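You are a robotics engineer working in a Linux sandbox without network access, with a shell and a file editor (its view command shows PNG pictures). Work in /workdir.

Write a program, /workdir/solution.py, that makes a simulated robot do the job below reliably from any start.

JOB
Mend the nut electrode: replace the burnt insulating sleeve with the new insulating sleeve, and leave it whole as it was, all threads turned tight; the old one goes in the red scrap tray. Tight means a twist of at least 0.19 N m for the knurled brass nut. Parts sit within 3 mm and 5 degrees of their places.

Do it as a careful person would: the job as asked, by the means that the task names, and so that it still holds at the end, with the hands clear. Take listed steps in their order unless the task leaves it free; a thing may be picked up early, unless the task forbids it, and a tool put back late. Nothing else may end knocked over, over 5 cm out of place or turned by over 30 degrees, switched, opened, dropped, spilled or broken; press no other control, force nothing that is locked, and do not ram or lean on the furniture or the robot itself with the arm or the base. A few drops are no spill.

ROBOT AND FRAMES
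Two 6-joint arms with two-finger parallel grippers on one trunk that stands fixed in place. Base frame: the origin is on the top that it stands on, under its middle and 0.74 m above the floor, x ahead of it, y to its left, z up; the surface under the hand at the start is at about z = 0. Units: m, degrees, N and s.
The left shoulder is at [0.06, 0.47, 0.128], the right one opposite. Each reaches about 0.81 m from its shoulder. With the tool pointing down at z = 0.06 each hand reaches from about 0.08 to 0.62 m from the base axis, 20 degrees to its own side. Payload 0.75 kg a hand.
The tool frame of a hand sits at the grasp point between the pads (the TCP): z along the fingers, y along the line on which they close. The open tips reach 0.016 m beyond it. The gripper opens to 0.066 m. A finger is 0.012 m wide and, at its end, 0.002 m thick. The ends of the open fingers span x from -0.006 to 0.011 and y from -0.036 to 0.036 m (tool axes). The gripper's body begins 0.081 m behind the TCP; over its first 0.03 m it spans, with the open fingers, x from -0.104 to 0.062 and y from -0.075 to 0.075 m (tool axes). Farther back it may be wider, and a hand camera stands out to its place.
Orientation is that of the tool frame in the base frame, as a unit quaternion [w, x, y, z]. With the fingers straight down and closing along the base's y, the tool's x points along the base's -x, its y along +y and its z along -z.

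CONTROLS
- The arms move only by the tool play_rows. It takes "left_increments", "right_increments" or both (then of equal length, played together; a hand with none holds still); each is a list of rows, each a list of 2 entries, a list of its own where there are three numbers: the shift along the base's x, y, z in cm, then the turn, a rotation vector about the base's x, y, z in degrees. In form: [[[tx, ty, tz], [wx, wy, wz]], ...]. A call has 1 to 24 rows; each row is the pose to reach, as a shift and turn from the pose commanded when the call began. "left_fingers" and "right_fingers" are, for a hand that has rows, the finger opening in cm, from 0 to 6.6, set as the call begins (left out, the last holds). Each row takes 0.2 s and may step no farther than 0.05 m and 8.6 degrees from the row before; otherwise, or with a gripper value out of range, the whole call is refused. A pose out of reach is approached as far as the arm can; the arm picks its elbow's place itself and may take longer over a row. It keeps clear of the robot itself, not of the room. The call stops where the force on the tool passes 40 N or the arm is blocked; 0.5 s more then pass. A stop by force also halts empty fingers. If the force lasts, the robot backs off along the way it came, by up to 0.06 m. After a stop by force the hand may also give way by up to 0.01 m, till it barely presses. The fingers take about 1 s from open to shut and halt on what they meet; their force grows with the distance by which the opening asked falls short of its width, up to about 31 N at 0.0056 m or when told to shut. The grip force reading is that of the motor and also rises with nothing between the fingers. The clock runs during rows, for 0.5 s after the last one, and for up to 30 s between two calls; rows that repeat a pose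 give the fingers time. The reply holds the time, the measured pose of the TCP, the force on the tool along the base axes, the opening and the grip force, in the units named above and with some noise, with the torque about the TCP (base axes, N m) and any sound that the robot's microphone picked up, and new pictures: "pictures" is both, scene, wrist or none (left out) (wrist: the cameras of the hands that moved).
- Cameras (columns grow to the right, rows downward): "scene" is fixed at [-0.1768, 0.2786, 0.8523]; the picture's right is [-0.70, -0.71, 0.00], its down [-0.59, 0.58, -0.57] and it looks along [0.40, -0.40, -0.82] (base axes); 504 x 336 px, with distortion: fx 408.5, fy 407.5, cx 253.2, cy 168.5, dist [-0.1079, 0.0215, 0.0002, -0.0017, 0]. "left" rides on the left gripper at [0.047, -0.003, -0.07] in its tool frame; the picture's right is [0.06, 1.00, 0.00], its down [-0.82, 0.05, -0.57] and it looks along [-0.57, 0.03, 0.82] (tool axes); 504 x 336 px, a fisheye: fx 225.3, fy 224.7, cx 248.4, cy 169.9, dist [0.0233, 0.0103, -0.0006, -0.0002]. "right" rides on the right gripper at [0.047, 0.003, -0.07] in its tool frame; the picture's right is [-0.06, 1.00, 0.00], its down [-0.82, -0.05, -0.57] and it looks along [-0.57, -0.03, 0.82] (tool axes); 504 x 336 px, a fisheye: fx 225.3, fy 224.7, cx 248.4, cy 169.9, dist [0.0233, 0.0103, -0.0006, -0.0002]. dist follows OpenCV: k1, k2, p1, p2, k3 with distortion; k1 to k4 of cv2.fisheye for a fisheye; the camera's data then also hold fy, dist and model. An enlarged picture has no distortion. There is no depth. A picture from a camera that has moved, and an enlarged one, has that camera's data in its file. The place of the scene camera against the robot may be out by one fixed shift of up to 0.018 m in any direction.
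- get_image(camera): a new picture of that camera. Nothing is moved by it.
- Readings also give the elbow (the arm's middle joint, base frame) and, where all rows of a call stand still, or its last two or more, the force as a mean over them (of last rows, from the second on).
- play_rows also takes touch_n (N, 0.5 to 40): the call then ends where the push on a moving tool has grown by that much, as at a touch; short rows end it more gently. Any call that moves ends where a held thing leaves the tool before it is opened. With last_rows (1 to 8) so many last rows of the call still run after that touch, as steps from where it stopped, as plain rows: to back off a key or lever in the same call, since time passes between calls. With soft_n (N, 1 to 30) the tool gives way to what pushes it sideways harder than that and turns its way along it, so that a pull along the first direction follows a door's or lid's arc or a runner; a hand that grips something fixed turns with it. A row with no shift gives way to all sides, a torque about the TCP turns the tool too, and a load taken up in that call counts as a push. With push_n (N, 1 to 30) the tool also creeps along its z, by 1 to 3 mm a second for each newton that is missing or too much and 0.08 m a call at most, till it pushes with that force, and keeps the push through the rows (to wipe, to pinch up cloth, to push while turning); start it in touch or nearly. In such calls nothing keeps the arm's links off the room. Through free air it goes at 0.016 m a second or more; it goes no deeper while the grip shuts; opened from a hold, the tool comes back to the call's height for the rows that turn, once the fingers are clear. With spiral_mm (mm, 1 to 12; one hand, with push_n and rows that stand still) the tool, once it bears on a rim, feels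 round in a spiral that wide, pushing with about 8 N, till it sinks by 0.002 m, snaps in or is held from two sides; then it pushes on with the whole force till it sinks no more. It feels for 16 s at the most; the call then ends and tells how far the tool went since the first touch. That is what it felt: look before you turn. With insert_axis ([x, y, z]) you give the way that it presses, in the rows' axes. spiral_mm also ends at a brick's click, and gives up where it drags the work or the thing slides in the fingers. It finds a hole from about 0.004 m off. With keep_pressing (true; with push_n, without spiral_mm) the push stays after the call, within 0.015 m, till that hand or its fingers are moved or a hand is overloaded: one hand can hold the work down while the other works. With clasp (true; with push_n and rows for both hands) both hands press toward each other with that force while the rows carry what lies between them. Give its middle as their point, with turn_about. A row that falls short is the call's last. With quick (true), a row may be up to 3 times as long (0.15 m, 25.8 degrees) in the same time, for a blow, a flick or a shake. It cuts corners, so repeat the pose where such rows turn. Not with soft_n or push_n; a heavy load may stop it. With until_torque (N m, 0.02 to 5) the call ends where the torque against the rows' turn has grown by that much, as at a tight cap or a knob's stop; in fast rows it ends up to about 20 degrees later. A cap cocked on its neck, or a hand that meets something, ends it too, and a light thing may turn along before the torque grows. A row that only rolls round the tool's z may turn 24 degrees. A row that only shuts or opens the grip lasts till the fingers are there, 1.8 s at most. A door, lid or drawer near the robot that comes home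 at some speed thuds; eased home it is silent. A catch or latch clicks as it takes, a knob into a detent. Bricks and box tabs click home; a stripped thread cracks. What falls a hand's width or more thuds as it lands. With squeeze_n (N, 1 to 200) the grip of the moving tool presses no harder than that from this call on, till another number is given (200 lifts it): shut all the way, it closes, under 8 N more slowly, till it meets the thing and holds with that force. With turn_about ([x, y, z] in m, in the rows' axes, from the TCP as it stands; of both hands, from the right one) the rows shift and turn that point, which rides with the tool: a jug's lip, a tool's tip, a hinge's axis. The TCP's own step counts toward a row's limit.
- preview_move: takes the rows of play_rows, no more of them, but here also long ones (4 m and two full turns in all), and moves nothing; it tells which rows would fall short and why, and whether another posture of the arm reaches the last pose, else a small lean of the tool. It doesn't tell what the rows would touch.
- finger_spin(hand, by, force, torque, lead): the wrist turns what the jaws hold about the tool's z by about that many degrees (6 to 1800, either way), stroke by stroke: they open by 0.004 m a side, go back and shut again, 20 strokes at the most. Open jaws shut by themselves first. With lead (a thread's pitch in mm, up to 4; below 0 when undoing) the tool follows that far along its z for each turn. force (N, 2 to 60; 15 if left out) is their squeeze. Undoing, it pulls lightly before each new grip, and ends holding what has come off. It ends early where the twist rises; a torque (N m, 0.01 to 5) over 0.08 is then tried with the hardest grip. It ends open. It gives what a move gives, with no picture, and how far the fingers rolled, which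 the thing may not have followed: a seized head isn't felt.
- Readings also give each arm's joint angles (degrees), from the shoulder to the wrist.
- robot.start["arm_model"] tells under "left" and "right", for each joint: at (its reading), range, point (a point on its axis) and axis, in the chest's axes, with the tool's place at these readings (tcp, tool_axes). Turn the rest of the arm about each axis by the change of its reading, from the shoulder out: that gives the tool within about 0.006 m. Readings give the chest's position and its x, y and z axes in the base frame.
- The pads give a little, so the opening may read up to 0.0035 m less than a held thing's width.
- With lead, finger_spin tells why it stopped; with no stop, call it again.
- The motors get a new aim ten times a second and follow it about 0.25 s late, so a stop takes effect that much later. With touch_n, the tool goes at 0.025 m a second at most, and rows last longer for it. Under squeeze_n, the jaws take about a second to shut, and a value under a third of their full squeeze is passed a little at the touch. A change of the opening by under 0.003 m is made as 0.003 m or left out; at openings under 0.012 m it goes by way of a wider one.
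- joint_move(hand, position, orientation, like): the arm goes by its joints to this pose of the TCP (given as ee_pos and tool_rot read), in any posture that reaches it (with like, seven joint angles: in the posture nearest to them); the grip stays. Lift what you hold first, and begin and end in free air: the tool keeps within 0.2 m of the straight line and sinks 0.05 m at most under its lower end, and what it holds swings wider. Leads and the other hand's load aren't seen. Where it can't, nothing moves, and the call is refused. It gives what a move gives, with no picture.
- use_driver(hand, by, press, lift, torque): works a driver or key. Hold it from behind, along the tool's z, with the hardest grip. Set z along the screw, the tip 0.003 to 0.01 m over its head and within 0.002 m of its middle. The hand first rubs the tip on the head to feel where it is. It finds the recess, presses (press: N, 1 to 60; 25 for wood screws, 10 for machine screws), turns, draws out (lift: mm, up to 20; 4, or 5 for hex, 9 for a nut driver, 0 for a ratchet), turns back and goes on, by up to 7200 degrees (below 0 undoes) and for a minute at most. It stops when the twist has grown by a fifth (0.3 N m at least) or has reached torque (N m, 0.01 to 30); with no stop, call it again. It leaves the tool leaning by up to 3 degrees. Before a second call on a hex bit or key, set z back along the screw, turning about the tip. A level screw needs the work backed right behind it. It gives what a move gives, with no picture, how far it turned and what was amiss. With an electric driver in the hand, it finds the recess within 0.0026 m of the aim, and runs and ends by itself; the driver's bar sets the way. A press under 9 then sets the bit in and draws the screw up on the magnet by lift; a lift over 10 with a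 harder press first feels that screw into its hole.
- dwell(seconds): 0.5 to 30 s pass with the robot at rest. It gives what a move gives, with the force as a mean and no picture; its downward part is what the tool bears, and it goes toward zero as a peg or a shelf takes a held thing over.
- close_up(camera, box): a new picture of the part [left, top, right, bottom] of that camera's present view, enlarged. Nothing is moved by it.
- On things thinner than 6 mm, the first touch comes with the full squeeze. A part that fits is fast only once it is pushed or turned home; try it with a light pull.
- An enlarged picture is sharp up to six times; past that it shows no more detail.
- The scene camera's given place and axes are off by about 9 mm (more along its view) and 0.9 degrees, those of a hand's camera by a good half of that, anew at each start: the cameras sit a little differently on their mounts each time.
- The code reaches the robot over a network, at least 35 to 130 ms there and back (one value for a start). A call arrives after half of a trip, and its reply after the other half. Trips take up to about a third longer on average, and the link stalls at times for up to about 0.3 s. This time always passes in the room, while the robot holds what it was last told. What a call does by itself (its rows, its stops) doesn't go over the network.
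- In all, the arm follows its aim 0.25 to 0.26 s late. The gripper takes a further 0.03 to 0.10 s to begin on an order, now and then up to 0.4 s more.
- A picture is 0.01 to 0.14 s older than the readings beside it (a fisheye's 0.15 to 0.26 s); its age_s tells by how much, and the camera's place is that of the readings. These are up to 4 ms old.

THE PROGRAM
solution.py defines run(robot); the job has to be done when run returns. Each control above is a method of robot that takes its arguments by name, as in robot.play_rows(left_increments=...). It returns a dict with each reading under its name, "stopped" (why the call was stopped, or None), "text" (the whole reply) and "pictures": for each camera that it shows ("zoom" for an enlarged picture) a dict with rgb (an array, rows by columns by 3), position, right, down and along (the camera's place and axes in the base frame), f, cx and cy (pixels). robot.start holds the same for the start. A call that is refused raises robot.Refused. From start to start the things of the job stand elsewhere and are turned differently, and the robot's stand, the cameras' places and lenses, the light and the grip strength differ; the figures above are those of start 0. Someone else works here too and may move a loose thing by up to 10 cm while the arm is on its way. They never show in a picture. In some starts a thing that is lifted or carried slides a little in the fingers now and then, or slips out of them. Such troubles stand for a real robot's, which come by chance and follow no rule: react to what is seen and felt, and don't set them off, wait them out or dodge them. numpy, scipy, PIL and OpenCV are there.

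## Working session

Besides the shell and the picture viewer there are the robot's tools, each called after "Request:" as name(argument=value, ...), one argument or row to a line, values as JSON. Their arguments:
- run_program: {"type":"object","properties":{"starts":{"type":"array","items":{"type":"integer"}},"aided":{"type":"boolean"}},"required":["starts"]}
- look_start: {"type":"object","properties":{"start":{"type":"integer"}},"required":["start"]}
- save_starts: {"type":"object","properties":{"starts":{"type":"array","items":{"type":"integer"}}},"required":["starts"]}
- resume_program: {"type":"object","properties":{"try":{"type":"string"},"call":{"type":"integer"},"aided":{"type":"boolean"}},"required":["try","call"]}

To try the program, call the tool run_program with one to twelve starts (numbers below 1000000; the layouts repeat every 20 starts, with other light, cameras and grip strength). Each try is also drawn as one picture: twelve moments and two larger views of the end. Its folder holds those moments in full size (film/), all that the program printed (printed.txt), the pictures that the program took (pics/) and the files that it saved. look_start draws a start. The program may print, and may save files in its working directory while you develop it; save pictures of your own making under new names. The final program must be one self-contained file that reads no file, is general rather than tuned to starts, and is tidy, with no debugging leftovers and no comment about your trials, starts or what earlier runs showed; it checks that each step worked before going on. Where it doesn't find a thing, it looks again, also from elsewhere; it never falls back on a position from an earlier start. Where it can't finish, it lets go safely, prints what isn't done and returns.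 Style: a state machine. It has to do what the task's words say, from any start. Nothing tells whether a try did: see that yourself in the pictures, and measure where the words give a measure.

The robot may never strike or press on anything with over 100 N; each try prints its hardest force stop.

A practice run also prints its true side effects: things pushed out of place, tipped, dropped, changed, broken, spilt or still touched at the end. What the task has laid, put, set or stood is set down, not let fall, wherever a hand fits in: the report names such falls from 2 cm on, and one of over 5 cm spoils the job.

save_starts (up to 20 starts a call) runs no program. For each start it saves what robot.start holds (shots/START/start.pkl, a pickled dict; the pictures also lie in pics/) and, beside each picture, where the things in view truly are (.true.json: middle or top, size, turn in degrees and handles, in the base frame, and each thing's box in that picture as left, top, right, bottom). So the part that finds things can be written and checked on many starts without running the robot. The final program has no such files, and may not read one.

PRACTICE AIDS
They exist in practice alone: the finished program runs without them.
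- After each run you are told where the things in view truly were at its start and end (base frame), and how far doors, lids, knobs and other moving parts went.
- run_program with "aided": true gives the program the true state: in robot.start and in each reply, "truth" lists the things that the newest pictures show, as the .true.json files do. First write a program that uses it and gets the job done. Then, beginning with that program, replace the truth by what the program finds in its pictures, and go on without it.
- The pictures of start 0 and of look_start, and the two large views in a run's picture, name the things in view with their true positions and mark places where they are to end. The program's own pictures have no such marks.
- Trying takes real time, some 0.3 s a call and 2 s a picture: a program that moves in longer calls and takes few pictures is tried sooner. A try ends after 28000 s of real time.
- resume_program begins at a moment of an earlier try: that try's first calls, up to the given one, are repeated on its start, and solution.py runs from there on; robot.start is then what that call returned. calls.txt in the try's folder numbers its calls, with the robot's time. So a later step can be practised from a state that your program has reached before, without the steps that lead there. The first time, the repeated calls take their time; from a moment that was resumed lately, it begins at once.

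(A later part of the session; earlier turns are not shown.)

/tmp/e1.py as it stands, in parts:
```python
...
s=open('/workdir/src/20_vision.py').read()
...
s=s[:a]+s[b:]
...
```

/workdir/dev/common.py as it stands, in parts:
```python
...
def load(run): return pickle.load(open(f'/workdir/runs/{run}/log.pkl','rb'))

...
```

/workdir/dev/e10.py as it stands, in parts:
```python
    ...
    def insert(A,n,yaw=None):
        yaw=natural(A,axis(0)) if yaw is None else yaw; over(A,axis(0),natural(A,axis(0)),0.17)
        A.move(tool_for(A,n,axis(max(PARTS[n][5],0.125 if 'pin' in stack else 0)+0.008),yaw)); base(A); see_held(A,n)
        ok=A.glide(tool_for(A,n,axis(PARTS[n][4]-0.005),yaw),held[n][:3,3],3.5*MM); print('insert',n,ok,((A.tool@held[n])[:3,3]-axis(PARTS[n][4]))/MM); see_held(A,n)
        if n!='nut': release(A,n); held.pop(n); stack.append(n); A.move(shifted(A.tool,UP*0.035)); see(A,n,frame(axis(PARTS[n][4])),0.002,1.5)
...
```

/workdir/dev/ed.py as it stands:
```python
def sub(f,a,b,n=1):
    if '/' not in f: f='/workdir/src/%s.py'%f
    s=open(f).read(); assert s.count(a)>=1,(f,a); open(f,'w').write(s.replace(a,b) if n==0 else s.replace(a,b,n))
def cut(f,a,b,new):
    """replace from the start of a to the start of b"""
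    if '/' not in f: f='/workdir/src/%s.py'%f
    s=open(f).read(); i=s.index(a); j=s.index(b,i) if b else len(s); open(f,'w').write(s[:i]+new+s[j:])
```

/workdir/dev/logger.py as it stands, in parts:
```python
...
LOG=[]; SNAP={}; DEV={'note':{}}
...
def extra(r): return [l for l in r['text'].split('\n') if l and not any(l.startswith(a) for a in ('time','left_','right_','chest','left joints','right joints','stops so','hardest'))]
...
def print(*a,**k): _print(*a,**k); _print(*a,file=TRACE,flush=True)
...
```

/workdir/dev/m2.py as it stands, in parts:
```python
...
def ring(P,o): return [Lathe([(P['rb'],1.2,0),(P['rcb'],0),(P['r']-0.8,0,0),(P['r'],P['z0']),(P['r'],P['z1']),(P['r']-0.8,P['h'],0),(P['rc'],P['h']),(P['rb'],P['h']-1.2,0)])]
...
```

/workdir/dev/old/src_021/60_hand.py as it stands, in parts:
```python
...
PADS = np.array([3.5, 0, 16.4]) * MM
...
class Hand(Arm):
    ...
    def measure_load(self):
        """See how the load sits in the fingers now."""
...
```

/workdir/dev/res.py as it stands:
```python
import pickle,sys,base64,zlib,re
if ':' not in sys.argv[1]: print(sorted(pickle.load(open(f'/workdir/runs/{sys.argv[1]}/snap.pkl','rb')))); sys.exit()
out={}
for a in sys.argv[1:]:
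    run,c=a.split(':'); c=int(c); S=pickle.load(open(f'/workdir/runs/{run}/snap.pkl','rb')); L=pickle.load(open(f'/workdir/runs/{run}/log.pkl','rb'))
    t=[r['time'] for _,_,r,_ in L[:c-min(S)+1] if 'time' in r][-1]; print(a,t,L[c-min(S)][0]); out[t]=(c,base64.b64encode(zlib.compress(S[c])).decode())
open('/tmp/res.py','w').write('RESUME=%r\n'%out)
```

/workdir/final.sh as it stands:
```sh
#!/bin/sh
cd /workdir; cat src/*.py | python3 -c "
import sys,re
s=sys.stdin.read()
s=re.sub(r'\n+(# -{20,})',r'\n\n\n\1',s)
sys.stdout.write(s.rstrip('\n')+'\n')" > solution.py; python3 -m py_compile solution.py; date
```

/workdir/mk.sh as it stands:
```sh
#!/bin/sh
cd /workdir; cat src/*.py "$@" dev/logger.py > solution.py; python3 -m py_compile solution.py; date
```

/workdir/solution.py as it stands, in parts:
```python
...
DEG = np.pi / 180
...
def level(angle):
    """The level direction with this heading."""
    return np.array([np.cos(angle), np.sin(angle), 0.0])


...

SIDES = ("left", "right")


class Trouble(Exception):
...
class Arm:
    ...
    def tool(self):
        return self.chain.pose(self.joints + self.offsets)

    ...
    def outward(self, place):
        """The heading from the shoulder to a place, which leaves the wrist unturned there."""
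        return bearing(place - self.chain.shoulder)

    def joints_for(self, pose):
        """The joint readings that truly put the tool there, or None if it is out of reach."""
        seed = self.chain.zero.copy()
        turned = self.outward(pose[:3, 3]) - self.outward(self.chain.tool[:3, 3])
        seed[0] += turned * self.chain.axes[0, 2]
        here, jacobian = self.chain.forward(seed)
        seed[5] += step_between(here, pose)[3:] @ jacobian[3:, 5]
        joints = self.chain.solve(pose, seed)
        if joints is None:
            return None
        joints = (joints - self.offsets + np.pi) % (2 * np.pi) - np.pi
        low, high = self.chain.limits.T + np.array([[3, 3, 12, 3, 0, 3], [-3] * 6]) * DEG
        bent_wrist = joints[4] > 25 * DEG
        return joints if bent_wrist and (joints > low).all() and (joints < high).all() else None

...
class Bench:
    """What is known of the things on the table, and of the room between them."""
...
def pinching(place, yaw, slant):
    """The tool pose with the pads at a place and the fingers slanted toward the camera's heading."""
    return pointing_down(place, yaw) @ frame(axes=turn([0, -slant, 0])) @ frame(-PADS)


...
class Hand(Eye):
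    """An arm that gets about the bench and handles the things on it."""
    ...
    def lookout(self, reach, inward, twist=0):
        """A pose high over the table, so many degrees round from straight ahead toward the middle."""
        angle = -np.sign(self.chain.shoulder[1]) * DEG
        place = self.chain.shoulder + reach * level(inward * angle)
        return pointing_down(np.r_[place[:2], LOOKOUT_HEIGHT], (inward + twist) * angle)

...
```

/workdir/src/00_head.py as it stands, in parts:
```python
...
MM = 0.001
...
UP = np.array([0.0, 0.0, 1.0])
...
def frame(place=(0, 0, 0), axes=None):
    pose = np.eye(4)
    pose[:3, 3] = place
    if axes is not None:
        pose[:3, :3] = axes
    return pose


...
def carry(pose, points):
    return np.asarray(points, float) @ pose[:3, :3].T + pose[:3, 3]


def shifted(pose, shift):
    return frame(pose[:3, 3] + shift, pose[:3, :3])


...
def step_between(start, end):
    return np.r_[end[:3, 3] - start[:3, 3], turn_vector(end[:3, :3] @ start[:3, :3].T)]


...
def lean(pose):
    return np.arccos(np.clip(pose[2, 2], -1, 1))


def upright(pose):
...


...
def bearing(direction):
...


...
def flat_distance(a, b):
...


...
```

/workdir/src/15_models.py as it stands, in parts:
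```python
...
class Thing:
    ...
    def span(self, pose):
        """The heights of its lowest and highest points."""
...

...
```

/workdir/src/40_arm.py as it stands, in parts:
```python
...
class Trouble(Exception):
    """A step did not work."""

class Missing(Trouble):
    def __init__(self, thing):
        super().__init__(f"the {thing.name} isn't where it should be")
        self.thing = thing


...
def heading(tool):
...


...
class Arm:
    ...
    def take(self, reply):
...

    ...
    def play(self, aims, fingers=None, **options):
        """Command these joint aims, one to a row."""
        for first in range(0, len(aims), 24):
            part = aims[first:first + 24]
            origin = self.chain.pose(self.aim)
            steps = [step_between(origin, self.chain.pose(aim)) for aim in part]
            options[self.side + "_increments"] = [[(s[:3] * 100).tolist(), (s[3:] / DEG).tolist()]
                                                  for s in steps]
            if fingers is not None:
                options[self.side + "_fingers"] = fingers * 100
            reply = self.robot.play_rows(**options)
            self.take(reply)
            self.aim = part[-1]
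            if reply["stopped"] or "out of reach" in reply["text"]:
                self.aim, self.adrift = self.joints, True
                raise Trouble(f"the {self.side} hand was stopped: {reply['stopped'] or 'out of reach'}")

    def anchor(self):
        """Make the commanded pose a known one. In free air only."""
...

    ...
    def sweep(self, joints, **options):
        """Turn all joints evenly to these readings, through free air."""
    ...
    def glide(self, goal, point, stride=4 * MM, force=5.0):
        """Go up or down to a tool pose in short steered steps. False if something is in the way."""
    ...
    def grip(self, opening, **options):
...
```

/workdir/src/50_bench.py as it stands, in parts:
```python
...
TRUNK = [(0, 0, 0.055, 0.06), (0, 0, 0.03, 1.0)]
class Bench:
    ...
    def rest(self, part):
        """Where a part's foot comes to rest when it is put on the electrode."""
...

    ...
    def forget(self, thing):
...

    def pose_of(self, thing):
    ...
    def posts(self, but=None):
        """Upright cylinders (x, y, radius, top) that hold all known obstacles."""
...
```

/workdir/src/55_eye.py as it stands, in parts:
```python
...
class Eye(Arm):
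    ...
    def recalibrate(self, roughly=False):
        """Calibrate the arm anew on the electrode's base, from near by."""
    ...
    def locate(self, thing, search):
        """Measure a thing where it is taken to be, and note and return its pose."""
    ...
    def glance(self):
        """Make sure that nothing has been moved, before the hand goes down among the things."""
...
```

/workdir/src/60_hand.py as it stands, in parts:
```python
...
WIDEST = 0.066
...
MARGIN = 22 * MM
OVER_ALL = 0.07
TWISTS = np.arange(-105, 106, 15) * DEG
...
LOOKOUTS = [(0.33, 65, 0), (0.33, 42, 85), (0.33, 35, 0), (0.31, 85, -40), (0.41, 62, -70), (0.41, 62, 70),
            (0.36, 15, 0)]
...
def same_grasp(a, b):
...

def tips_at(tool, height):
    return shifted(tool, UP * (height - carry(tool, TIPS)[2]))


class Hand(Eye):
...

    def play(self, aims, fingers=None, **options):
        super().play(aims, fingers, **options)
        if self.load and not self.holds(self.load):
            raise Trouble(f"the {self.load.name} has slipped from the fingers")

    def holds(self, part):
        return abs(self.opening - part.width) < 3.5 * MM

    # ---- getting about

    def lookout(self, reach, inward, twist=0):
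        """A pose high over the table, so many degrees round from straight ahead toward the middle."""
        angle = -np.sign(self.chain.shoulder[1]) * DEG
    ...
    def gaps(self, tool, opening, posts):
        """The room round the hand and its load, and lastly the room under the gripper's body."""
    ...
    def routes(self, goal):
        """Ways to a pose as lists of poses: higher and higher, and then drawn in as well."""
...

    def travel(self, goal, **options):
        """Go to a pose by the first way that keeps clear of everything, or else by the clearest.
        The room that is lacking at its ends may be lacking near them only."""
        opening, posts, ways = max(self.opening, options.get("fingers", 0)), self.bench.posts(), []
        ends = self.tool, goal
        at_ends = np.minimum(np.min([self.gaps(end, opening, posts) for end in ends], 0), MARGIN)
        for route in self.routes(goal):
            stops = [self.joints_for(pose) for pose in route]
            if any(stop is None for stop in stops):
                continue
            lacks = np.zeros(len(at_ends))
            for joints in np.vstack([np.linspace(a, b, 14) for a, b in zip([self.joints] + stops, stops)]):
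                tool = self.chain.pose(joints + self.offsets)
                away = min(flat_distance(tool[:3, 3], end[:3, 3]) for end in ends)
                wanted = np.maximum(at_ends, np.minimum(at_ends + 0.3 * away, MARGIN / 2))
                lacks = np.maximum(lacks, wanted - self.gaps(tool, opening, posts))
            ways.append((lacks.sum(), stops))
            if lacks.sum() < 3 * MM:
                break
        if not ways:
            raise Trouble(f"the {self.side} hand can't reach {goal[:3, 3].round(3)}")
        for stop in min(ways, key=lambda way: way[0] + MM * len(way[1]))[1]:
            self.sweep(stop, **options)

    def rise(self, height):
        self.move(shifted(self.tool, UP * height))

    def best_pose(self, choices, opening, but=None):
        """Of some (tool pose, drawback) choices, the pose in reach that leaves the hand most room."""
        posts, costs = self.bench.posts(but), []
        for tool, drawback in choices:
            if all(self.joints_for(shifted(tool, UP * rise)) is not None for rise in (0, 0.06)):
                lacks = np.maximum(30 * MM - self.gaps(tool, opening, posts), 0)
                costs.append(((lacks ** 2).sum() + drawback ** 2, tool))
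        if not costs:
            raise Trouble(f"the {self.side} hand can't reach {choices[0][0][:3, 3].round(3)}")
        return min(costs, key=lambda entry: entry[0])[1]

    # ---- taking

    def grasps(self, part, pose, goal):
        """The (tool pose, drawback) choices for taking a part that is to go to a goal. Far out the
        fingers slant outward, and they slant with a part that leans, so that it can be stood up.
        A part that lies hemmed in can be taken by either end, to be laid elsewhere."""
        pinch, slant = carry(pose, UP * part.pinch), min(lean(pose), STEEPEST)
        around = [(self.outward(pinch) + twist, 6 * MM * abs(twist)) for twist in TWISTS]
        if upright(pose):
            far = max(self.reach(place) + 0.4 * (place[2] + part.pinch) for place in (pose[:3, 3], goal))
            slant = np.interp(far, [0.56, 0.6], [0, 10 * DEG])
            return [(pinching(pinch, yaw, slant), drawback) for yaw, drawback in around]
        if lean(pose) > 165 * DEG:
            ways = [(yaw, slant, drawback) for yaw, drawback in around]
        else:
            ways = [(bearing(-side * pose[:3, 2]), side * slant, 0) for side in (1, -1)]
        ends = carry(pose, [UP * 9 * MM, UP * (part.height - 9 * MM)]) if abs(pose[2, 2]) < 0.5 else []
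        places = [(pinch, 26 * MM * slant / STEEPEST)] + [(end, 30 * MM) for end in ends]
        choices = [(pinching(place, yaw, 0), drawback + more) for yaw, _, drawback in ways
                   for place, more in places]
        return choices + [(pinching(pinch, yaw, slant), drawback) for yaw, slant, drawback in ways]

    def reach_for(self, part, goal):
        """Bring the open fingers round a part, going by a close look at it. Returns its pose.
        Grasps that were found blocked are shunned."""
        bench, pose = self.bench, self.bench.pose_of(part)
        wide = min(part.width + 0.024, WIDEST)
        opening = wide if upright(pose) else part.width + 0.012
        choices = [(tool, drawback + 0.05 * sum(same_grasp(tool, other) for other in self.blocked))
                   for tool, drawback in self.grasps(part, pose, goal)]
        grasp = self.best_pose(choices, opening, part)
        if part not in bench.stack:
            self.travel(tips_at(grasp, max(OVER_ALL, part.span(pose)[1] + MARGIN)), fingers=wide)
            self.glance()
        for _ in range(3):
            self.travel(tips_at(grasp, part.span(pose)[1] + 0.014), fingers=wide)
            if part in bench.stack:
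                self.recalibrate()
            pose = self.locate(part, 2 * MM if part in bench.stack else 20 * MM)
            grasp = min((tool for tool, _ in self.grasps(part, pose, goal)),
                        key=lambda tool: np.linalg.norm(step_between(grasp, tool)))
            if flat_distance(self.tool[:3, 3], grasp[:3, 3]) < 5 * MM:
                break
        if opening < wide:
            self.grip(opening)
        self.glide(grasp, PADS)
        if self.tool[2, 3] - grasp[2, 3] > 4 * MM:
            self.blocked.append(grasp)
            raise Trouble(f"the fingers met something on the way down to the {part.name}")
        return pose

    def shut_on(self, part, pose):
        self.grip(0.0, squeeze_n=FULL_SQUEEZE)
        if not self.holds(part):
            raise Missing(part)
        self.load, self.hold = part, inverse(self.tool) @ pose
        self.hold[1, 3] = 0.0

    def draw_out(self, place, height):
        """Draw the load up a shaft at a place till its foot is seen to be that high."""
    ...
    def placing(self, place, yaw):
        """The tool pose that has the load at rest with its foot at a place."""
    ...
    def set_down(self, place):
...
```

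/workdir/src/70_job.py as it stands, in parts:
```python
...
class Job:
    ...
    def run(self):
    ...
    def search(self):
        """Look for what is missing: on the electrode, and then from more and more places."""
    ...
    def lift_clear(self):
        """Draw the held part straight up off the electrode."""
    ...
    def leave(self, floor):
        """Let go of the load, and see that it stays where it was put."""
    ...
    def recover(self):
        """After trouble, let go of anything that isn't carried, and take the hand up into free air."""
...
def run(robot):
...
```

Request:
save_starts(
  starts=[400,401,402,403,404,405,406,407,408,409,410,411,412,413,414,415,416,417,418,419],
)

```text
shots/400: start.pkl, pics/000_scene.true.json, pics/000_right.true.json, pics/000_left.true.json
shots/401: start.pkl, pics/000_scene.true.json, pics/000_right.true.json, pics/000_left.true.json
shots/402: start.pkl, pics/000_scene.true.json, pics/000_right.true.json, pics/000_left.true.json
shots/403: start.pkl, pics/000_scene.true.json, pics/000_right.true.json, pics/000_left.true.json
shots/404: start.pkl, pics/000_scene.true.json, pics/000_right.true.json, pics/000_left.true.json
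shots/405: start.pkl, pics/000_scene.true.json, pics/000_right.true.json, pics/000_left.true.json
shots/406: start.pkl, pics/000_scene.true.json, pics/000_right.true.json, pics/000_left.true.json
shots/407: start.pkl, pics/000_scene.true.json, pics/000_right.true.json, pics/000_left.true.json
shots/408: start.pkl, pics/000_scene.true.json, pics/000_right.true.json, pics/000_left.true.json
shots/409: start.pkl, pics/000_scene.true.json, pics/000_right.true.json, pics/000_left.true.json
shots/410: start.pkl, pics/000_scene.true.json, pics/000_right.true.json, pics/000_left.true.json
shots/411: start.pkl, pics/000_scene.true.json, pics/000_right.true.json, pics/000_left.true.json
shots/412: start.pkl, pics/000_scene.true.json, pics/000_right.true.json, pics/000_left.true.json
shots/413: start.pkl, pics/000_scene.true.json, pics/000_right.true.json, pics/000_left.true.json
shots/414: start.pkl, pics/000_scene.true.json, pics/000_right.true.json, pics/000_left.true.json
shots/415: start.pkl, pics/000_scene.true.json, pics/000_right.true.json, pics/000_left.true.json
shots/416: start.pkl, pics/000_scene.true.json, pics/000_right.true.json, pics/000_left.true.json
shots/417: start.pkl, pics/000_scene.true.json, pics/000_right.true.json, pics/000_left.true.json
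shots/418: start.pkl, pics/000_scene.true.json, pics/000_right.true.json, pics/000_left.true.json
shots/419: start.pkl, pics/000_scene.true.json, pics/000_right.true.json, pics/000_left.true.json
```

```bash
cd /workdir && python3 - <<'E'
import sys; sys.path.insert(0,'dev')
from ed import *
sub('40_arm','''        seed = self.chain.zero.copy()
        turned = self.outward(pose[:3, 3]) - self.outward(self.chain.tool[:3, 3])
        seed[0] += turned * self.chain.axes[0, 2]
''','''        turned = self.outward(pose[:3, 3]) - self.outward(self.chain.tool[:3, 3])
        seed = np.r_[self.chain.zero[0] + turned * self.chain.axes[0, 2], BENT_ARM]
''')
sub('40_arm','''SIDES = ("left", "right")
''','''SIDES = ("left", "right")
BENT_ARM = np.array([0, 90, 0, 90, 0]) * DEG
''')
E
./final.sh; cat > dev/wk.py <<'E'
import sys,pickle,glob,importlib.util; sys.path.insert(0,'/workdir')
import solution as N
sp=importlib.util.spec_from_file_location('O','/workdir/dev/old/solution_037.py'); O=importlib.util.module_from_spec(sp); sp.loader.exec_module(O)
import numpy as np
class R: pass
rng=np.random.default_rng(0); el=[]; bad=0; diff=[0,0,0,0]
for f in sorted(glob.glob('/workdir/shots/*/start.pkl')):
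    r=R(); r.start=pickle.load(open(f,'rb'))
    for side in N.SIDES:
        h=N.Hand(r,side,N.Bench()); o=O.Hand(r,side,O.Bench()); el.append((round(h.joints[2]/N.DEG),round(h.joints[4]/N.DEG),f.split('/')[-2]))
        if any(h.joints_for(p) is None for p in [h.nearest_lookout]+[h.lookout(*l) for l in N.LOOKOUTS]): bad+=1; print('bad',f,side)
        for _ in range(25):
            a=rng.uniform(-0.3,1.7)*-np.sign(h.chain.shoulder[1]); p=h.chain.shoulder+rng.uniform(0.18,0.66)*N.level(a); p[2]=rng.uniform(0.01,0.3)
            pose=N.pinching(p,a+rng.uniform(-2.7,2.7),rng.choice([0,0,0.17,0.78,-0.78]))
            x,y=h.joints_for(pose),o.joints_for(pose)
            diff[0 if (x is None and y is None) or (x is not None and y is not None and abs(x-y).max()<1e-3) else 1 if y is None else 2 if x is None else 3]+=1
print('bad',bad,'same/new only/old only/differ',diff); print(sorted(el)[:8],sorted(el)[-3:])
E
python3 dev/wk.py; grep -rl preview_move dev/*.py dev/old 2>/dev/null | head -3; ./mk.sh
```

```text
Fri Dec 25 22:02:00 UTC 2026
bad 0 same/new only/old only/differ [2032, 18, 0, 0]
[(11, 126, '319'), (21, 121, '419'), (33, 115, '14'), (33, 116, '414'), (34, 115, '16'), (37, 114, '9'), (39, 116, '416'), (44, 111, '15')] [(84, 99, '414'), (84, 99, '419'), (85, 99, '416')]
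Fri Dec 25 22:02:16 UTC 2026
```

Request:
run_program(
  starts=[307,319],
  aided=true,
)

```text
start 307: the program ran to its end; ended at 866 s after 695 calls; force stops 0; side effects: none; picture: runs/041_start307/film.png
truly, at the start (base frame, m): new insulating sleeve middle [0.105, 0.043, 0.019], turned -129.0 degrees; black guide pin middle [0.2, 0.02, 0.096], turned -90.0 degrees; copper head middle [0.2, 0.02, 0.087], turned -90.0 degrees; white spatter ring middle [0.2, 0.02, 0.087], turned -90.0 degrees; knurled brass nut middle [0.2, 0.02, 0.07], turned -90.0 degrees; scrap top [0.147, -0.287, 0.004], turned -115.0 degrees; leaflet middle [0.439, 0.082, 0.133], turned -87.0 degrees; pin holder middle [0.22, 0.16, 0.011], turned -90.0 degrees; red scrap tray middle [0.147, -0.287, 0.015], turned -115.0 degrees
truly, at the end (base frame, m): black guide pin middle [0.2, 0.02, 0.096], turned -90.0 degrees; copper head middle [0.2, 0.02, 0.087], turned -91.0 degrees; white spatter ring middle [0.199, 0.02, 0.087], turned -119.0 degrees; knurled brass nut middle [0.2, 0.02, 0.07], turned -102.0 degrees; burnt insulating sleeve middle [0.151, -0.269, 0.023], turned -96.0 degrees; scrap top [0.148, -0.286, 0.004], turned -115.0 degrees; leaflet middle [0.439, 0.082, 0.133], turned -87.0 degrees; red scrap tray middle [0.148, -0.286, 0.015], turned -115.0 degrees; pin holder middle [0.22, 0.16, 0.011], turned -90.0 degrees
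park: the left hand was stopped: stopped in row 8 (left hand): the held thing left the tool; the commanded pose is now the measured one
pick_up: the spatter ring isn't where it should be
The electrode is mended.
real time 682

start 319: the program ran to its end; ended at 831 s after 674 calls; force stops 0; side effects: none; picture: runs/041_start319/film.png
truly, at the start (base frame, m): new insulating sleeve middle [0.249, 0.05, 0.019], turned 38.0 degrees; black guide pin middle [0.25, -0.03, 0.096], turned -90.0 degrees; copper head middle [0.25, -0.03, 0.087], turned -90.0 degrees; white spatter ring middle [0.25, -0.03, 0.087], turned -90.0 degrees; knurled brass nut middle [0.25, -0.03, 0.07], turned -90.0 degrees; scrap top [0.141, -0.277, 0.004], turned -98.0 degrees; leaflet middle [0.473, 0.026, 0.133], turned -94.0 degrees; pin holder middle [0.27, 0.11, 0.011], turned -90.0 degrees; red scrap tray middle [0.141, -0.277, 0.015], turned -98.0 degrees
truly, at the end (base frame, m): black guide pin middle [0.25, -0.03, 0.096], turned -92.0 degrees; copper head middle [0.25, -0.03, 0.087], turned -92.0 degrees; white spatter ring middle [0.249, -0.03, 0.087], turned -93.0 degrees; knurled brass nut middle [0.25, -0.03, 0.07], turned -88.0 degrees; burnt insulating sleeve middle [0.141, -0.267, 0.023], turned -87.0 degrees; scrap top [0.141, -0.277, 0.004], turned -98.0 degrees; red scrap tray middle [0.141, -0.277, 0.015], turned -98.0 degrees; leaflet middle [0.473, 0.026, 0.133], turned -94.0 degrees; pin holder middle [0.27, 0.11, 0.011], turned -90.0 degrees
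The electrode is mended.
real time 632
```

```bash
cd /workdir && grep "==" runs/041_start307/trace.txt | tail -12; cat > dev/x_trunk.py <<'E'
def setup(j):
    for h in j.hands: h.take(j.robot.start); h.aim=h.joints
    j.hand.anchor(); b=j.bench
    b.forget(b.nut); b.forget(b.ring); j.search(); return b,j.hand
def ask(h,tools):
    origin=h.chain.pose(h.aim); steps=[step_between(origin,h.chain.pose(h.joints_for(t))) for t in tools]
    return h.robot.preview_move(**{h.side+'_increments':[[(s[:3]*100).tolist(),(s[3:]/DEG).tolist()] for s in steps]})
def experiment(j):
    b,h=setup(j); n=b.nut; print(h.side,n.pose[:3,3],h.opening)
    ch=h.grasps(n,n.pose,b.rest(n)); best=h.best_pose(ch,WIDEST,n); first=True
    for t,d in ch:
        r=ask(h,[shifted(t,UP*z) for z in (0.06,0.03,0.015,0)])
        if first: print(list(r)); first=False
        g=h.gaps(t,WIDEST,b.posts(n))
        print('%4.0f'%(heading(t)/DEG),'*' if t is best else ' ',(g[:2]*1000).round(),' '.join(extra(r))[:330])
E
```

```text
 425 == pick_up brass nut t=545
 441 == fit brass nut t=565
 469 == tighten brass nut t=596
 623 == pick_up spatter ring t=767
 629 == recover spatter ring t=771
 632 == search spatter ring t=777
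 646 == pick_up spatter ring t=794
 657 == fit spatter ring t=813
 682 == inspect None t=838
 685 == search None t=849
 693 == finish None t=856
 695 == report None t=866
```

```bash
cd /workdir && python3 dev/res.py 041_start307:425 && ./mk.sh /tmp/res.py dev/x_trunk.py
```

```text
041_start307:425 544.9 close_up
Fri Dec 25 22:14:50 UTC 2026
```

Request:
resume_program(
  try="038_start307",
  call=514,
  aided=true,
)

```text
start 307: the program ran to its end; ended at 689 s after 27 calls; force stops 0; side effects: none; picture: runs/042_start307/film.png
truly, at the start (base frame, m): new insulating sleeve middle [0.105, 0.043, 0.019], turned -129.0 degrees; black guide pin middle [0.2, 0.02, 0.096], turned -90.0 degrees; copper head middle [0.2, 0.02, 0.087], turned -90.0 degrees; white spatter ring middle [0.2, 0.02, 0.087], turned -90.0 degrees; knurled brass nut middle [0.2, 0.02, 0.07], turned -90.0 degrees; scrap top [0.147, -0.287, 0.004], turned -115.0 degrees; leaflet middle [0.439, 0.082, 0.133], turned -87.0 degrees; pin holder middle [0.22, 0.16, 0.011], turned -90.0 degrees; red scrap tray middle [0.147, -0.287, 0.015], turned -115.0 degrees
truly, at the end (base frame, m): black guide pin middle [0.2, 0.02, 0.096], turned -88.0 degrees; copper head middle [0.2, 0.019, 0.087], turned -90.0 degrees; white spatter ring middle [0.142, 0.131, 0.007], turned -168.0 degrees; knurled brass nut middle [0.065, 0.061, 0.01], turned -61.0 degrees; burnt insulating sleeve middle [0.151, -0.268, 0.023], turned -98.0 degrees; scrap top [0.148, -0.286, 0.004], turned -115.0 degrees; pin holder middle [0.22, 0.159, 0.011], turned -90.0 degrees; leaflet middle [0.439, 0.082, 0.133], turned -87.0 degrees; red scrap tray middle [0.148, -0.286, 0.015], turned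 -115.0 degrees
ody; short by 0.045 m and 13.0 degrees; no clear posture reaches the last pose from here; it does with the tool turned by [-13.0, -7.0, 0.0] degrees about the base axes)
-136   [ 22. -26.] left hand would fall short: row 1, 2, 3, 4 (row 1: the arm would meet the robot's body; short by 0.033 m and 7.0 degrees; no clear posture reaches the last pose from here; it does with the tool turned by [22.0, 20.0, 1.0] degrees about the base axes)
-121   [ 15. -21.] left hand would fall short: row 1, 2, 3, 4 (row 1: the arm would meet the robot's body; short by 0.007 m and 1.0 degrees; no clear posture reaches the last pose from here; it does with the tool turned by [8.0, 13.0, 0.0] degrees about the base axes)
-106 * [  1. -13.] left hand would fall short: row 4 (row 4: the arm would meet the robot's body; short by 0.013 m and 0.0 degrees; no clear posture reaches the last pose from here; it does with the tool turned by [-14.0, 5.0, -1.0] degrees about the base axes)
 -91   [-13. -25.] left hand would fall short: row 2, 3, 4 (row 2: the arm would meet the robot's body; short by 0.006 m and 0.0 degrees; no clear posture reaches the last pose from here; it does with the tool turned by [-20.0, 22.0, -1.0] degrees about the base axes)
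 -76   [-18. -20.] left hand would fall short: row 2, 3, 4 (row 2: the arm would meet the robot's body; short by 0.026 m and 0.0 degrees; no clear posture reaches the last pose from here)
 -61   [-21. -18.] left hand would fall short: row 2, 3, 4 (row 2: the arm would meet the robot's body; short by 0.031 m and 0.0 degrees; no clear posture reaches the last pose from here)
 -46   [-17. -19.] left hand would fall short: row 2, 3, 4 (row 2: the arm would meet the robot's body; short by 0.025 m and 0.0 degrees; no clear posture reaches the last pose from here)
 -31   [-19. -22.] left hand would fall short: row 2, 3, 4 (row 2: the arm would meet the robot's body; short by 0.031 m and 0.0 degrees; no clear posture reaches the last pose from here)
 -16   [-17. -26.] left hand would fall short: row 2, 3, 4 (row 2: the arm would meet the robot's body; short by 0.017 m and 0.0 degrees; no clear posture reaches the last pose from here)
  -1   [-11. -19.] left hand would fall short: row 3, 4 (row 3: the arm would meet the robot's body; short by 0.014 m and 0.0 degrees; no clear posture reaches the last pose from here; it does with the tool turned by [-20.0, 22.0, -1.0] degrees about the base axes)
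  14   [  3. -18.] every row is in reach
real time 45
```

```bash
cd /workdir && cat runs/042_start307/printed.txt | head -6 | cut -c1-220; python3 - <<'E'
import sys; sys.path.insert(0,'dev')
from ed import *
sub('40_arm','''    def play(self, aims, fingers=None, **options):
        """Command these joint aims, one to a row."""
        for first in range(0, len(aims), 24):
            part = aims[first:first + 24]
            origin = self.chain.pose(self.aim)
            steps = [step_between(origin, self.chain.pose(aim)) for aim in part]
            options[self.side + "_increments"] = [[(s[:3] * 100).tolist(), (s[3:] / DEG).tolist()]
                                                  for s in steps]
            if fingers is not None:
                options[self.side + "_fingers"] = fingers * 100
            reply = self.robot.play_rows(**options)
''','''    def rows(self, aims):
        """Joint aims as the rows that the robot takes."""
        steps = [step_between(self.chain.pose(self.aim), self.chain.pose(aim)) for aim in aims]
        return {self.side + "_increments": [[(s[:3] * 100).tolist(), (s[3:] / DEG).tolist()] for s in steps]}

    def allowed(self, aims):
        """Whether the robot, which keeps clear of itself, would go through these joint aims."""
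        return "fall short" not in self.robot.preview_move(**self.rows(aims))["text"]

    def play(self, aims, fingers=None, **options):
        """Command these joint aims, one to a row."""
        if fingers is not None:
            options[self.side + "_fingers"] = fingers * 100
        for first in range(0, len(aims), 24):
            part = aims[first:first + 24]
            reply = self.robot.play_rows(**self.rows(part), **options)
''')
cut('60_hand','    def best_pose(self','    # ---- taking','''    def can_descend(self, tool, opening):
        """Whether the hand can come down to a pose. Near the trunk the robot is asked, for a place
        a little nearer still, both as the joints will read and as they will truly stand."""
        near = self.gaps(tool, opening, np.array(TRUNK))[:len(TRUNK)].min() < MARGIN
        tool = shifted(tool, -level(bearing(tool[:3, 3])) * 3 * MM * near)
        above, down = (self.joints_for(shifted(tool, UP * rise)) for rise in (0.06, 0))
        if above is None or down is None:
            return False
        return not near or self.allowed([*np.linspace(self.aim, above, 5)[1:], down, down + self.offsets])

    def best_pose(self, choices, opening, but=None):
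        """Of some (tool pose, drawback) choices, the pose in reach that leaves the hand most room."""
        posts = self.bench.posts(but)
        costs = [(np.maximum(30 * MM - self.gaps(tool, opening, posts), 0) ** 2).sum() + drawback ** 2
                 for tool, drawback in choices]
        for index in np.argsort(costs):
            if self.can_descend(choices[index][0], opening):
                return choices[index][0]
        raise Trouble(f"the {self.side} hand can't reach {choices[0][0][:3, 3].round(3)}")

''')
sub('60_hand','''        A part that lies hemmed in can be taken by either end, to be laid elsewhere."""''',
'''        A part that is hemmed in can be taken aslant, or if it lies, by either end."""''')
sub('60_hand','''            slant = np.interp(far, [0.56, 0.6], [0, 10 * DEG])
            return [(pinching(pinch, yaw, slant), drawback) for yaw, drawback in around]
''','''            slants = [(np.interp(far, [0.56, 0.6], [0, 10 * DEG]), 0)]
            if part not in self.bench.stack:
                slants += [(angle * DEG, (20 + abs(angle)) * MM) for angle in (-35, -18, 18, 35)]
            return [(pinching(pinch, yaw, slant), drawback + more) for yaw, drawback in around
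                    for slant, more in slants]
''')
E
cat > dev/x_trunk.py <<'E'
def setup(j):
    for h in j.hands: h.take(j.robot.start); h.aim=h.joints
    j.hand.anchor(); b=j.bench
    b.forget(b.nut); b.forget(b.ring); j.search(); return b,j.hand
def experiment(j):
    b,h=setup(j); n=b.nut
    t=min((t for t,_ in h.grasps(n,n.pose,b.rest(n))),key=lambda t:abs(heading(t)+106*DEG)+np.pi-lean(t))
    for o in (0.066,0.055,0.03,0.066):
        h.grip(o); print(o,' '.join(extra(h.robot.preview_move(**h.rows([h.joints_for(shifted(t,UP*z)) for z in (0.06,0.02,0)]))))[:120])
    b.ring.pose=None
    for p in (b.nut,b.ring,b.new):
        b.nut.pose=None; 
        if p in b.stack: b.stack=[]
        o=min(p.width+0.024,WIDEST); h.grip(o)
        for d in (0.057+p.radius,0.065+p.radius,0.08+p.radius,0.12):
            row=[]
            for a in (0,25,50,75,100):
                pose=frame(d*level(a*DEG)); c=len(LOG)
                try: t=h.best_pose(h.grasps(p,pose,b.rest(p)),o,p); row.append('%3d: h%4.0f s%2.0f n%2d'%(a,heading(t)/DEG,180-lean(t)/DEG,len(LOG)-c))
                except Trouble: row.append('%3d: none          '%a)
            print(p.name[:5],'%.3f'%d,' |'.join(row))
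E
./mk.sh /tmp/res.py dev/x_trunk.py
```

```text
left [0.06 0.06 0.  ] 0.0657
['stopped', 'text', 'left hand would fall short', 'truth', 'pictures']
 164   [-20. -27.] left hand would fall short: row 2, 3, 4 (row 2: the arm would meet the robot's body; short by 0.025 m and 0.0 degrees; no clear posture reaches the last pose from here)
 179   [-17. -19.] left hand would fall short: row 2, 3, 4 (row 2: the arm would meet the robot's body; short by 0.007 m and 0.0 degrees; no clear posture reaches the last pose from here; it does with the tool turned by 
-166   [ -4. -19.] left hand would fall short: row 1, 2, 3, 4 (row 1: the arm would meet the robot's body; short by 0.044 m and 15.0 degrees; no clear posture reaches the last pose from here; it does with the tool turned
-151   [ 10. -24.] left hand would fall short: row 1, 2, 3, 4 (row 1: the arm would meet the robot's body; short by 0.045 m and 13.0 degrees; no clear posture reaches the last pose from here; it does with the tool turned
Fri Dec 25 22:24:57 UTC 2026
```

Request:
resume_program(
  try="038_start307",
  call=514,
  aided=true,
)

```text
start 307: the program ran to its end; ended at 742 s after 380 calls; force stops 0; side effects: none; picture: runs/043_start307/film.png
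truly, at the start (base frame, m): new insulating sleeve middle [0.105, 0.043, 0.019], turned -129.0 degrees; black guide pin middle [0.2, 0.02, 0.096], turned -90.0 degrees; copper head middle [0.2, 0.02, 0.087], turned -90.0 degrees; white spatter ring middle [0.2, 0.02, 0.087], turned -90.0 degrees; knurled brass nut middle [0.2, 0.02, 0.07], turned -90.0 degrees; scrap top [0.147, -0.287, 0.004], turned -115.0 degrees; leaflet middle [0.439, 0.082, 0.133], turned -87.0 degrees; pin holder middle [0.22, 0.16, 0.011], turned -90.0 degrees; red scrap tray middle [0.147, -0.287, 0.015], turned -115.0 degrees
truly, at the end (base frame, m): black guide pin middle [0.2, 0.02, 0.096], turned -88.0 degrees; copper head middle [0.2, 0.019, 0.087], turned -90.0 degrees; white spatter ring middle [0.142, 0.131, 0.007], turned -168.0 degrees; knurled brass nut middle [0.065, 0.061, 0.01], turned -61.0 degrees; burnt insulating sleeve middle [0.151, -0.268, 0.023], turned -98.0 degrees; scrap top [0.148, -0.286, 0.004], turned -115.0 degrees; leaflet middle [0.439, 0.082, 0.133], turned -87.0 degrees; pin holder middle [0.22, 0.159, 0.011], turned -90.0 degrees; red scrap tray middle [0.148, -0.286, 0.015], turned -115.0 degrees
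0.066 left hand would fall short: row 3 (row 3: the arm would meet the robot's body; short by 0.014 m and 0.0 degrees; no clea
0.055 left hand would fall short: row 3 (row 3: the arm would meet the robot's body; short by 0.015 m and 0.0 degrees; no clea
0.03 left hand would fall short: row 3 (row 3: the arm would meet the robot's body; short by 0.011 m and 0.0 degrees; no clea
0.066 left hand would fall short: row 3 (row 3: the arm would meet the robot's body; short by 0.014 m and 0.0 degrees; no clea
brass 0.079   0: h -28 s 0 n 8 | 25: h-163 s18 n15 | 50: h-136 s35 n 5 | 75: h-141 s35 n21 |100: h -56 s35 n12
brass 0.087   0: h -12 s 0 n 3 | 25: h  18 s 0 n 4 | 50: h-106 s 0 n 3 | 75: h -81 s18 n 9 |100: h -56 s35 n 9
brass 0.102   0: h   5 s 0 n 1 | 25: h   4 s 0 n 2 | 50: h-104 s 0 n 4 | 75: h -80 s 0 n 3 |100: h -57 s 0 n 3
brass 0.120   0: h   7 s 0 n 1 | 25: h   7 s 0 n 1 | 50: h  18 s 0 n 1 | 75: h -20 s 0 n 1 |100: h-163 s 0 n 1
spatt 0.083   0: h   3 s 0 n 5 | 25: h-118 s18 n14 | 50: h-136 s35 n 5 | 75: h -81 s18 n12 |100: h -56 s35 n 8
spatt 0.091   0: h -11 s 0 n 2 | 25: h  18 s 0 n 3 | 50: h-105 s 0 n 3 | 75: h -80 s 0 n 3 |100: h -56 s35 n10
spatt 0.106   0: h   6 s 0 n 1 | 25: h   5 s 0 n 1 | 50: h  16 s 0 n 1 | 75: h -95 s18 n 6 |100: h -57 s 0 n 5
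spatt 0.120   0: h   7 s 0 n 1 | 25: h   7 s 0 n 1 | 50: h  18 s 0 n 1 | 75: h -20 s 0 n 1 |100: h-163 s 0 n 1
new s 0.066   0: h   1 s18 n 4 | 25: h  15 s18 n 4 | 50: h-122 s35 n16 | 75: none           |100: h -70 s35 n17
new s 0.074   0: h   2 s 0 n 1 | 25: h  16 s 0 n 1 | 50: h  13 s18 n 7 | 75: h-126 s35 n16 |100: h -70 s35 n 8
new s 0.089   0: h   4 s 0 n 1 | 25: h  18 s 0 n 1 | 50: h  15 s 0 n 3 | 75: h -81 s 0 n 3 |100: h -56 s 0 n 3
new s 0.120   0: h  -8 s 0 n 0 | 25: h   7 s 0 n 0 | 50: h -42 s 0 n 1 | 75: h -20 s 0 n 1 |100: h-163 s 0 n 1
real time 132
```

```bash
cd /workdir && python3 - <<'E'
import sys; sys.path.insert(0,'dev')
from ed import *
sub('40_arm','''class Missing(Trouble):''','''class Blocked(Trouble):
    """The hand could not get where it was going."""


class Missing(Trouble):''')
sub('40_arm','''raise Trouble(f"the {self.side} hand was stopped''','''raise Blocked(f"the {self.side} hand was stopped''')
cut('60_hand','    def travel(self','    def rise(self','''    def near_trunk(self, tool, opening):
        return self.gaps(tool, opening, np.array(TRUNK))[:len(TRUNK)].min() < MARGIN

    def travel(self, goal, **options):
        """Go to a pose by the first way that keeps clear of everything, or else by the clearest.
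        The room that is lacking at its ends may be lacking near them only."""
        opening, posts, ways = max(self.opening, options.get("fingers", 0)), self.bench.posts(), []
        ends = self.tool, goal
        at_ends = np.minimum(np.min([self.gaps(end, opening, posts) for end in ends], 0), MARGIN)
        by_trunk = any(self.near_trunk(end, opening) for end in ends)
        for route in self.routes(goal):
            stops = [self.joints_for(pose) for pose in route]
            if any(stop is None for stop in stops):
                continue
            path = np.vstack([np.linspace(a, b, 14) for a, b in zip([self.joints] + stops, stops)])
            lacks = np.zeros(len(at_ends))
            for joints in path:
                tool = self.chain.pose(joints + self.offsets)
                away = min(flat_distance(tool[:3, 3], end[:3, 3]) for end in ends)
                wanted = np.maximum(at_ends, np.minimum(at_ends + 0.3 * away, MARGIN / 2))
                lacks = np.maximum(lacks, wanted - self.gaps(tool, opening, posts))
            refused = by_trunk and not self.allowed(path[1::len(stops)])
            ways.append((lacks.sum() + 20 * MM * refused, stops))
            if ways[-1][0] < 3 * MM:
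                break
        if not ways:
            raise Trouble(f"the {self.side} hand can't reach {goal[:3, 3].round(3)}")
        for stop in min(ways, key=lambda way: way[0] + MM * len(way[1]))[1]:
            self.sweep(stop, **options)

''')
sub('60_hand','''        near = self.gaps(tool, opening, np.array(TRUNK))[:len(TRUNK)].min() < MARGIN
''','''        near = self.near_trunk(tool, opening)
''')
cut('60_hand','    def reach_for(self','    def shut_on(self','''    def reach_for(self, part, goal):
        """Bring the open fingers round a part, and return its pose. Grasps found blocked are shunned."""
        pose = self.bench.pose_of(part)
        opening = clearance(part) if upright(pose) else part.width + 0.012
        choices = [(tool, drawback + 0.05 * sum(same_grasp(tool, other) for other in self.blocked))
                   for tool, drawback in self.grasps(part, pose, goal)]
        grasp = self.best_pose(choices, opening, part)
        try:
            pose, grasp = self.line_up(part, grasp, goal)
            if opening < clearance(part):
                self.grip(opening)
            self.glide(grasp, PADS)
            if self.tool[2, 3] - grasp[2, 3] > 4 * MM:
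                raise Blocked(f"the fingers met something on the way down to the {part.name}")
        except Blocked:
            self.blocked.append(grasp)
            raise
        return pose

    def line_up(self, part, grasp, goal):
        """Bring the open fingers over a part for a close look. Returns its pose, and the grasp for that."""
        bench, pose = self.bench, self.bench.pose_of(part)
        if part not in bench.stack:
            self.travel(tips_at(grasp, max(OVER_ALL, part.span(pose)[1] + MARGIN)), fingers=clearance(part))
            self.glance()
        for _ in range(3):
            self.travel(tips_at(grasp, part.span(pose)[1] + 0.014), fingers=clearance(part))
            if part in bench.stack:
                self.recalibrate()
            pose = self.locate(part, 2 * MM if part in bench.stack else 20 * MM)
            grasp = min((tool for tool, _ in self.grasps(part, pose, goal)),
                        key=lambda tool: np.linalg.norm(step_between(grasp, tool)))
            if flat_distance(self.tool[:3, 3], grasp[:3, 3]) < 5 * MM:
                break
        return pose, grasp

''')
sub('60_hand','''def tips_at(tool''','''def clearance(part):
    """The opening with which the fingers go down round a part."""
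    return min(part.width + 0.024, WIDEST)


def tips_at(tool''')
E
sed -i 's/clearance(/opening_for(/g' src/60_hand.py; awk 'length>110' src/*.py
cat > dev/x_trunk.py <<'E'
def setup(j):
    for h in j.hands: h.take(j.robot.start); h.aim=h.joints
    j.hand.anchor(); b=j.bench
    b.forget(b.nut); b.forget(b.ring); j.search(); return b,j.hand
def drive(j,done):
    state=j.choose
    for _ in range(40):
        if state==j.choose and done(): return True
        try: state=state()
        except (Trouble,j.robot.Refused) as t:
            print(' ',state.__name__,t)
            if isinstance(t,Missing): j.bench.forget(t.thing)
            state=j.recover
def plant(j,p,d,a):
    "put p at distance d from the trunk, bearing a"
    b,h=j.bench,j.hand; spot=d*level(a*DEG)
    t=h.best_pose(h.grasps(p,frame(spot),b.rest(p)),opening_for(p),p); s=np.arctan2(t[:3,2]@level(heading(t)),-t[2,2])
    print('plant',p.name,d,a,'heading %.0f slant %.0f'%(heading(t)/DEG,s/DEG))
    keep=Hand.grasps
    Hand.grasps=lambda self,part,pose,goal:[(pinching(carry(pose,UP*part.pinch),self.outward(pose[:3,3])+w,s),6*MM*abs(w)) for w in TWISTS]
    j.part=p; h.shut_on(p,h.reach_for(p,spot)); Hand.grasps=keep
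    if p in b.stack: j.lift_clear()
    else: b.forget(p); h.rise(MARGIN); h.measure_load()
    h.travel(shifted(h.placing(spot,heading(t)),UP*0.03)); h.set_down(spot); j.leave(0.0)
    h.travel(h.lookout(*LOOKOUTS[0])); b.forget(p)
def experiment(j):
    b,h=setup(j); n=b.nut
    print('as it lay',drive(j,lambda:n in b.stack))
    for d,a in PLACES:
        plant(j,n,d,a); print('  fitted',drive(j,lambda:n in b.stack))
    j.run()
PLACES=[(0.082,25),(0.082,50),(0.087,75),(0.087,100),(0.082,0)]
E
./mk.sh /tmp/res.py dev/x_trunk.py
```

```text
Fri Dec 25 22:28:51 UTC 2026
```

Request:
resume_program(
  try="038_start307",
  call=514,
  aided=true,
)

```text
start 307: the program ran to its end; ended at 772 s after 120 calls; force stops 0; side effects: none; picture: runs/044_start307/film.png
truly, at the start (base frame, m): new insulating sleeve middle [0.105, 0.043, 0.019], turned -129.0 degrees; black guide pin middle [0.2, 0.02, 0.096], turned -90.0 degrees; copper head middle [0.2, 0.02, 0.087], turned -90.0 degrees; white spatter ring middle [0.2, 0.02, 0.087], turned -90.0 degrees; knurled brass nut middle [0.2, 0.02, 0.07], turned -90.0 degrees; scrap top [0.147, -0.287, 0.004], turned -115.0 degrees; leaflet middle [0.439, 0.082, 0.133], turned -87.0 degrees; pin holder middle [0.22, 0.16, 0.011], turned -90.0 degrees; red scrap tray middle [0.147, -0.287, 0.015], turned -115.0 degrees
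truly, at the end (base frame, m): black guide pin middle [0.2, 0.02, 0.096], turned -88.0 degrees; copper head middle [0.2, 0.019, 0.087], turned -90.0 degrees; white spatter ring middle [0.142, 0.131, 0.007], turned -168.0 degrees; knurled brass nut middle [0.2, 0.02, 0.076], turned 34.0 degrees; burnt insulating sleeve middle [0.151, -0.268, 0.023], turned -98.0 degrees; scrap top [0.148, -0.286, 0.004], turned -115.0 degrees; pin holder middle [0.22, 0.159, 0.011], turned -90.0 degrees; leaflet middle [0.439, 0.082, 0.133], turned -87.0 degrees; red scrap tray middle [0.148, -0.286, 0.015], turned -115.0 degrees
as it lay True
nt call last):
  File "solution.py", line 2082, in run
    if 'experiment' in globals(): experiment(j)
                                  ~~~~~~~~~~^^^
  File "solution.py", line 1986, in experiment
    plant(j,n,d,a); print('  fitted',drive(j,lambda:n in b.stack))
    ~~~~~^^^^^^^^^
  File "solution.py", line 1973, in plant
    t=h.best_pose(h.grasps(p,frame(spot),b.rest(p)),opening_for(p),p); s=np.arctan2(t[:3,2]@level(heading(t)),-t[2,2])
  File "solution.py", line 2021, in g
    r=f(self,*a,**k)
  File "solution.py", line 1424, in best_pose
    raise Trouble(f"the {self.side} hand can't reach {choices[0][0][:3, 3].round(3)}")
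<run_path>.Trouble: the left hand can't reach [0.07 0.04 0.02]

real time 152
```

```bash
cd /workdir && python3 - <<'E'
import sys; sys.path.insert(0,'dev')
from ed import *
sub('dev/x_trunk.py','''    t=h.best_pose(h.grasps(p,frame(spot),b.rest(p)),opening_for(p),p); s=''','''    h.travel(h.lookout(*LOOKOUTS[0])); st=b.stack; b.stack=[q for q in st if q is not p]; ch=h.grasps(p,frame(spot),b.rest(p)); b.stack=st
    t=h.best_pose(ch,opening_for(p),p); s=''')
sub('dev/x_trunk.py','''        plant(j,n,d,a); print(''','''        try: plant(j,n,d,a)
        except Trouble as t: print('  plant failed',t); j.recover()
        print(''')
E
./mk.sh /tmp/res.py dev/x_trunk.py
```

```text
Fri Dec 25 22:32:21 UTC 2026
```

Request:
resume_program(
  try="038_start307",
  call=514,
  aided=true,
)

```text
start 307: the program ran to its end; ended at 1441 s after 821 calls; force stops 0; side effects: none; picture: runs/045_start307/film.png
truly, at the start (base frame, m): new insulating sleeve middle [0.105, 0.043, 0.019], turned -129.0 degrees; black guide pin middle [0.2, 0.02, 0.096], turned -90.0 degrees; copper head middle [0.2, 0.02, 0.087], turned -90.0 degrees; white spatter ring middle [0.2, 0.02, 0.087], turned -90.0 degrees; knurled brass nut middle [0.2, 0.02, 0.07], turned -90.0 degrees; scrap top [0.147, -0.287, 0.004], turned -115.0 degrees; leaflet middle [0.439, 0.082, 0.133], turned -87.0 degrees; pin holder middle [0.22, 0.16, 0.011], turned -90.0 degrees; red scrap tray middle [0.147, -0.287, 0.015], turned -115.0 degrees
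truly, at the end (base frame, m): black guide pin middle [0.2, 0.02, 0.096], turned -88.0 degrees; copper head middle [0.2, 0.02, 0.087], turned -89.0 degrees; white spatter ring middle [0.085, 0.186, 0.007], turned 77.0 degrees; knurled brass nut middle [0.2, 0.02, 0.07], turned 22.0 degrees; burnt insulating sleeve middle [0.151, -0.268, 0.023], turned -98.0 degrees; scrap top [0.148, -0.286, 0.004], turned -115.0 degrees; leaflet middle [0.439, 0.082, 0.133], turned -87.0 degrees; red scrap tray middle [0.148, -0.286, 0.015], turned -115.0 degrees; pin holder middle [0.22, 0.159, 0.011], turned -90.0 degrees
  pick_up the left hand was stopped: stopped in row 2 (left hand): the held thing left the tool; the commanded pose is now the measured one
as it lay True
plant brass nut 0.082 25 heading -118 slant 18
  fitted True
plant brass nut 0.082 50 heading -136 slant 35
  plant failed the brass nut isn't where it should be
  fitted True
plant brass nut 0.087 75 heading -141 slant 35
  plant failed the brass nut isn't where it should be
  fitted True
plant brass nut 0.087 100 heading -56 slant 35
  plant failed the brass nut isn't where it should be
  fitted True
plant brass nut 0.082 0 heading -177 slant 35
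  plant failed the brass nut isn't where it should be
  fitted True
Not done: the spatter ring isn't fitted
real time 775
```

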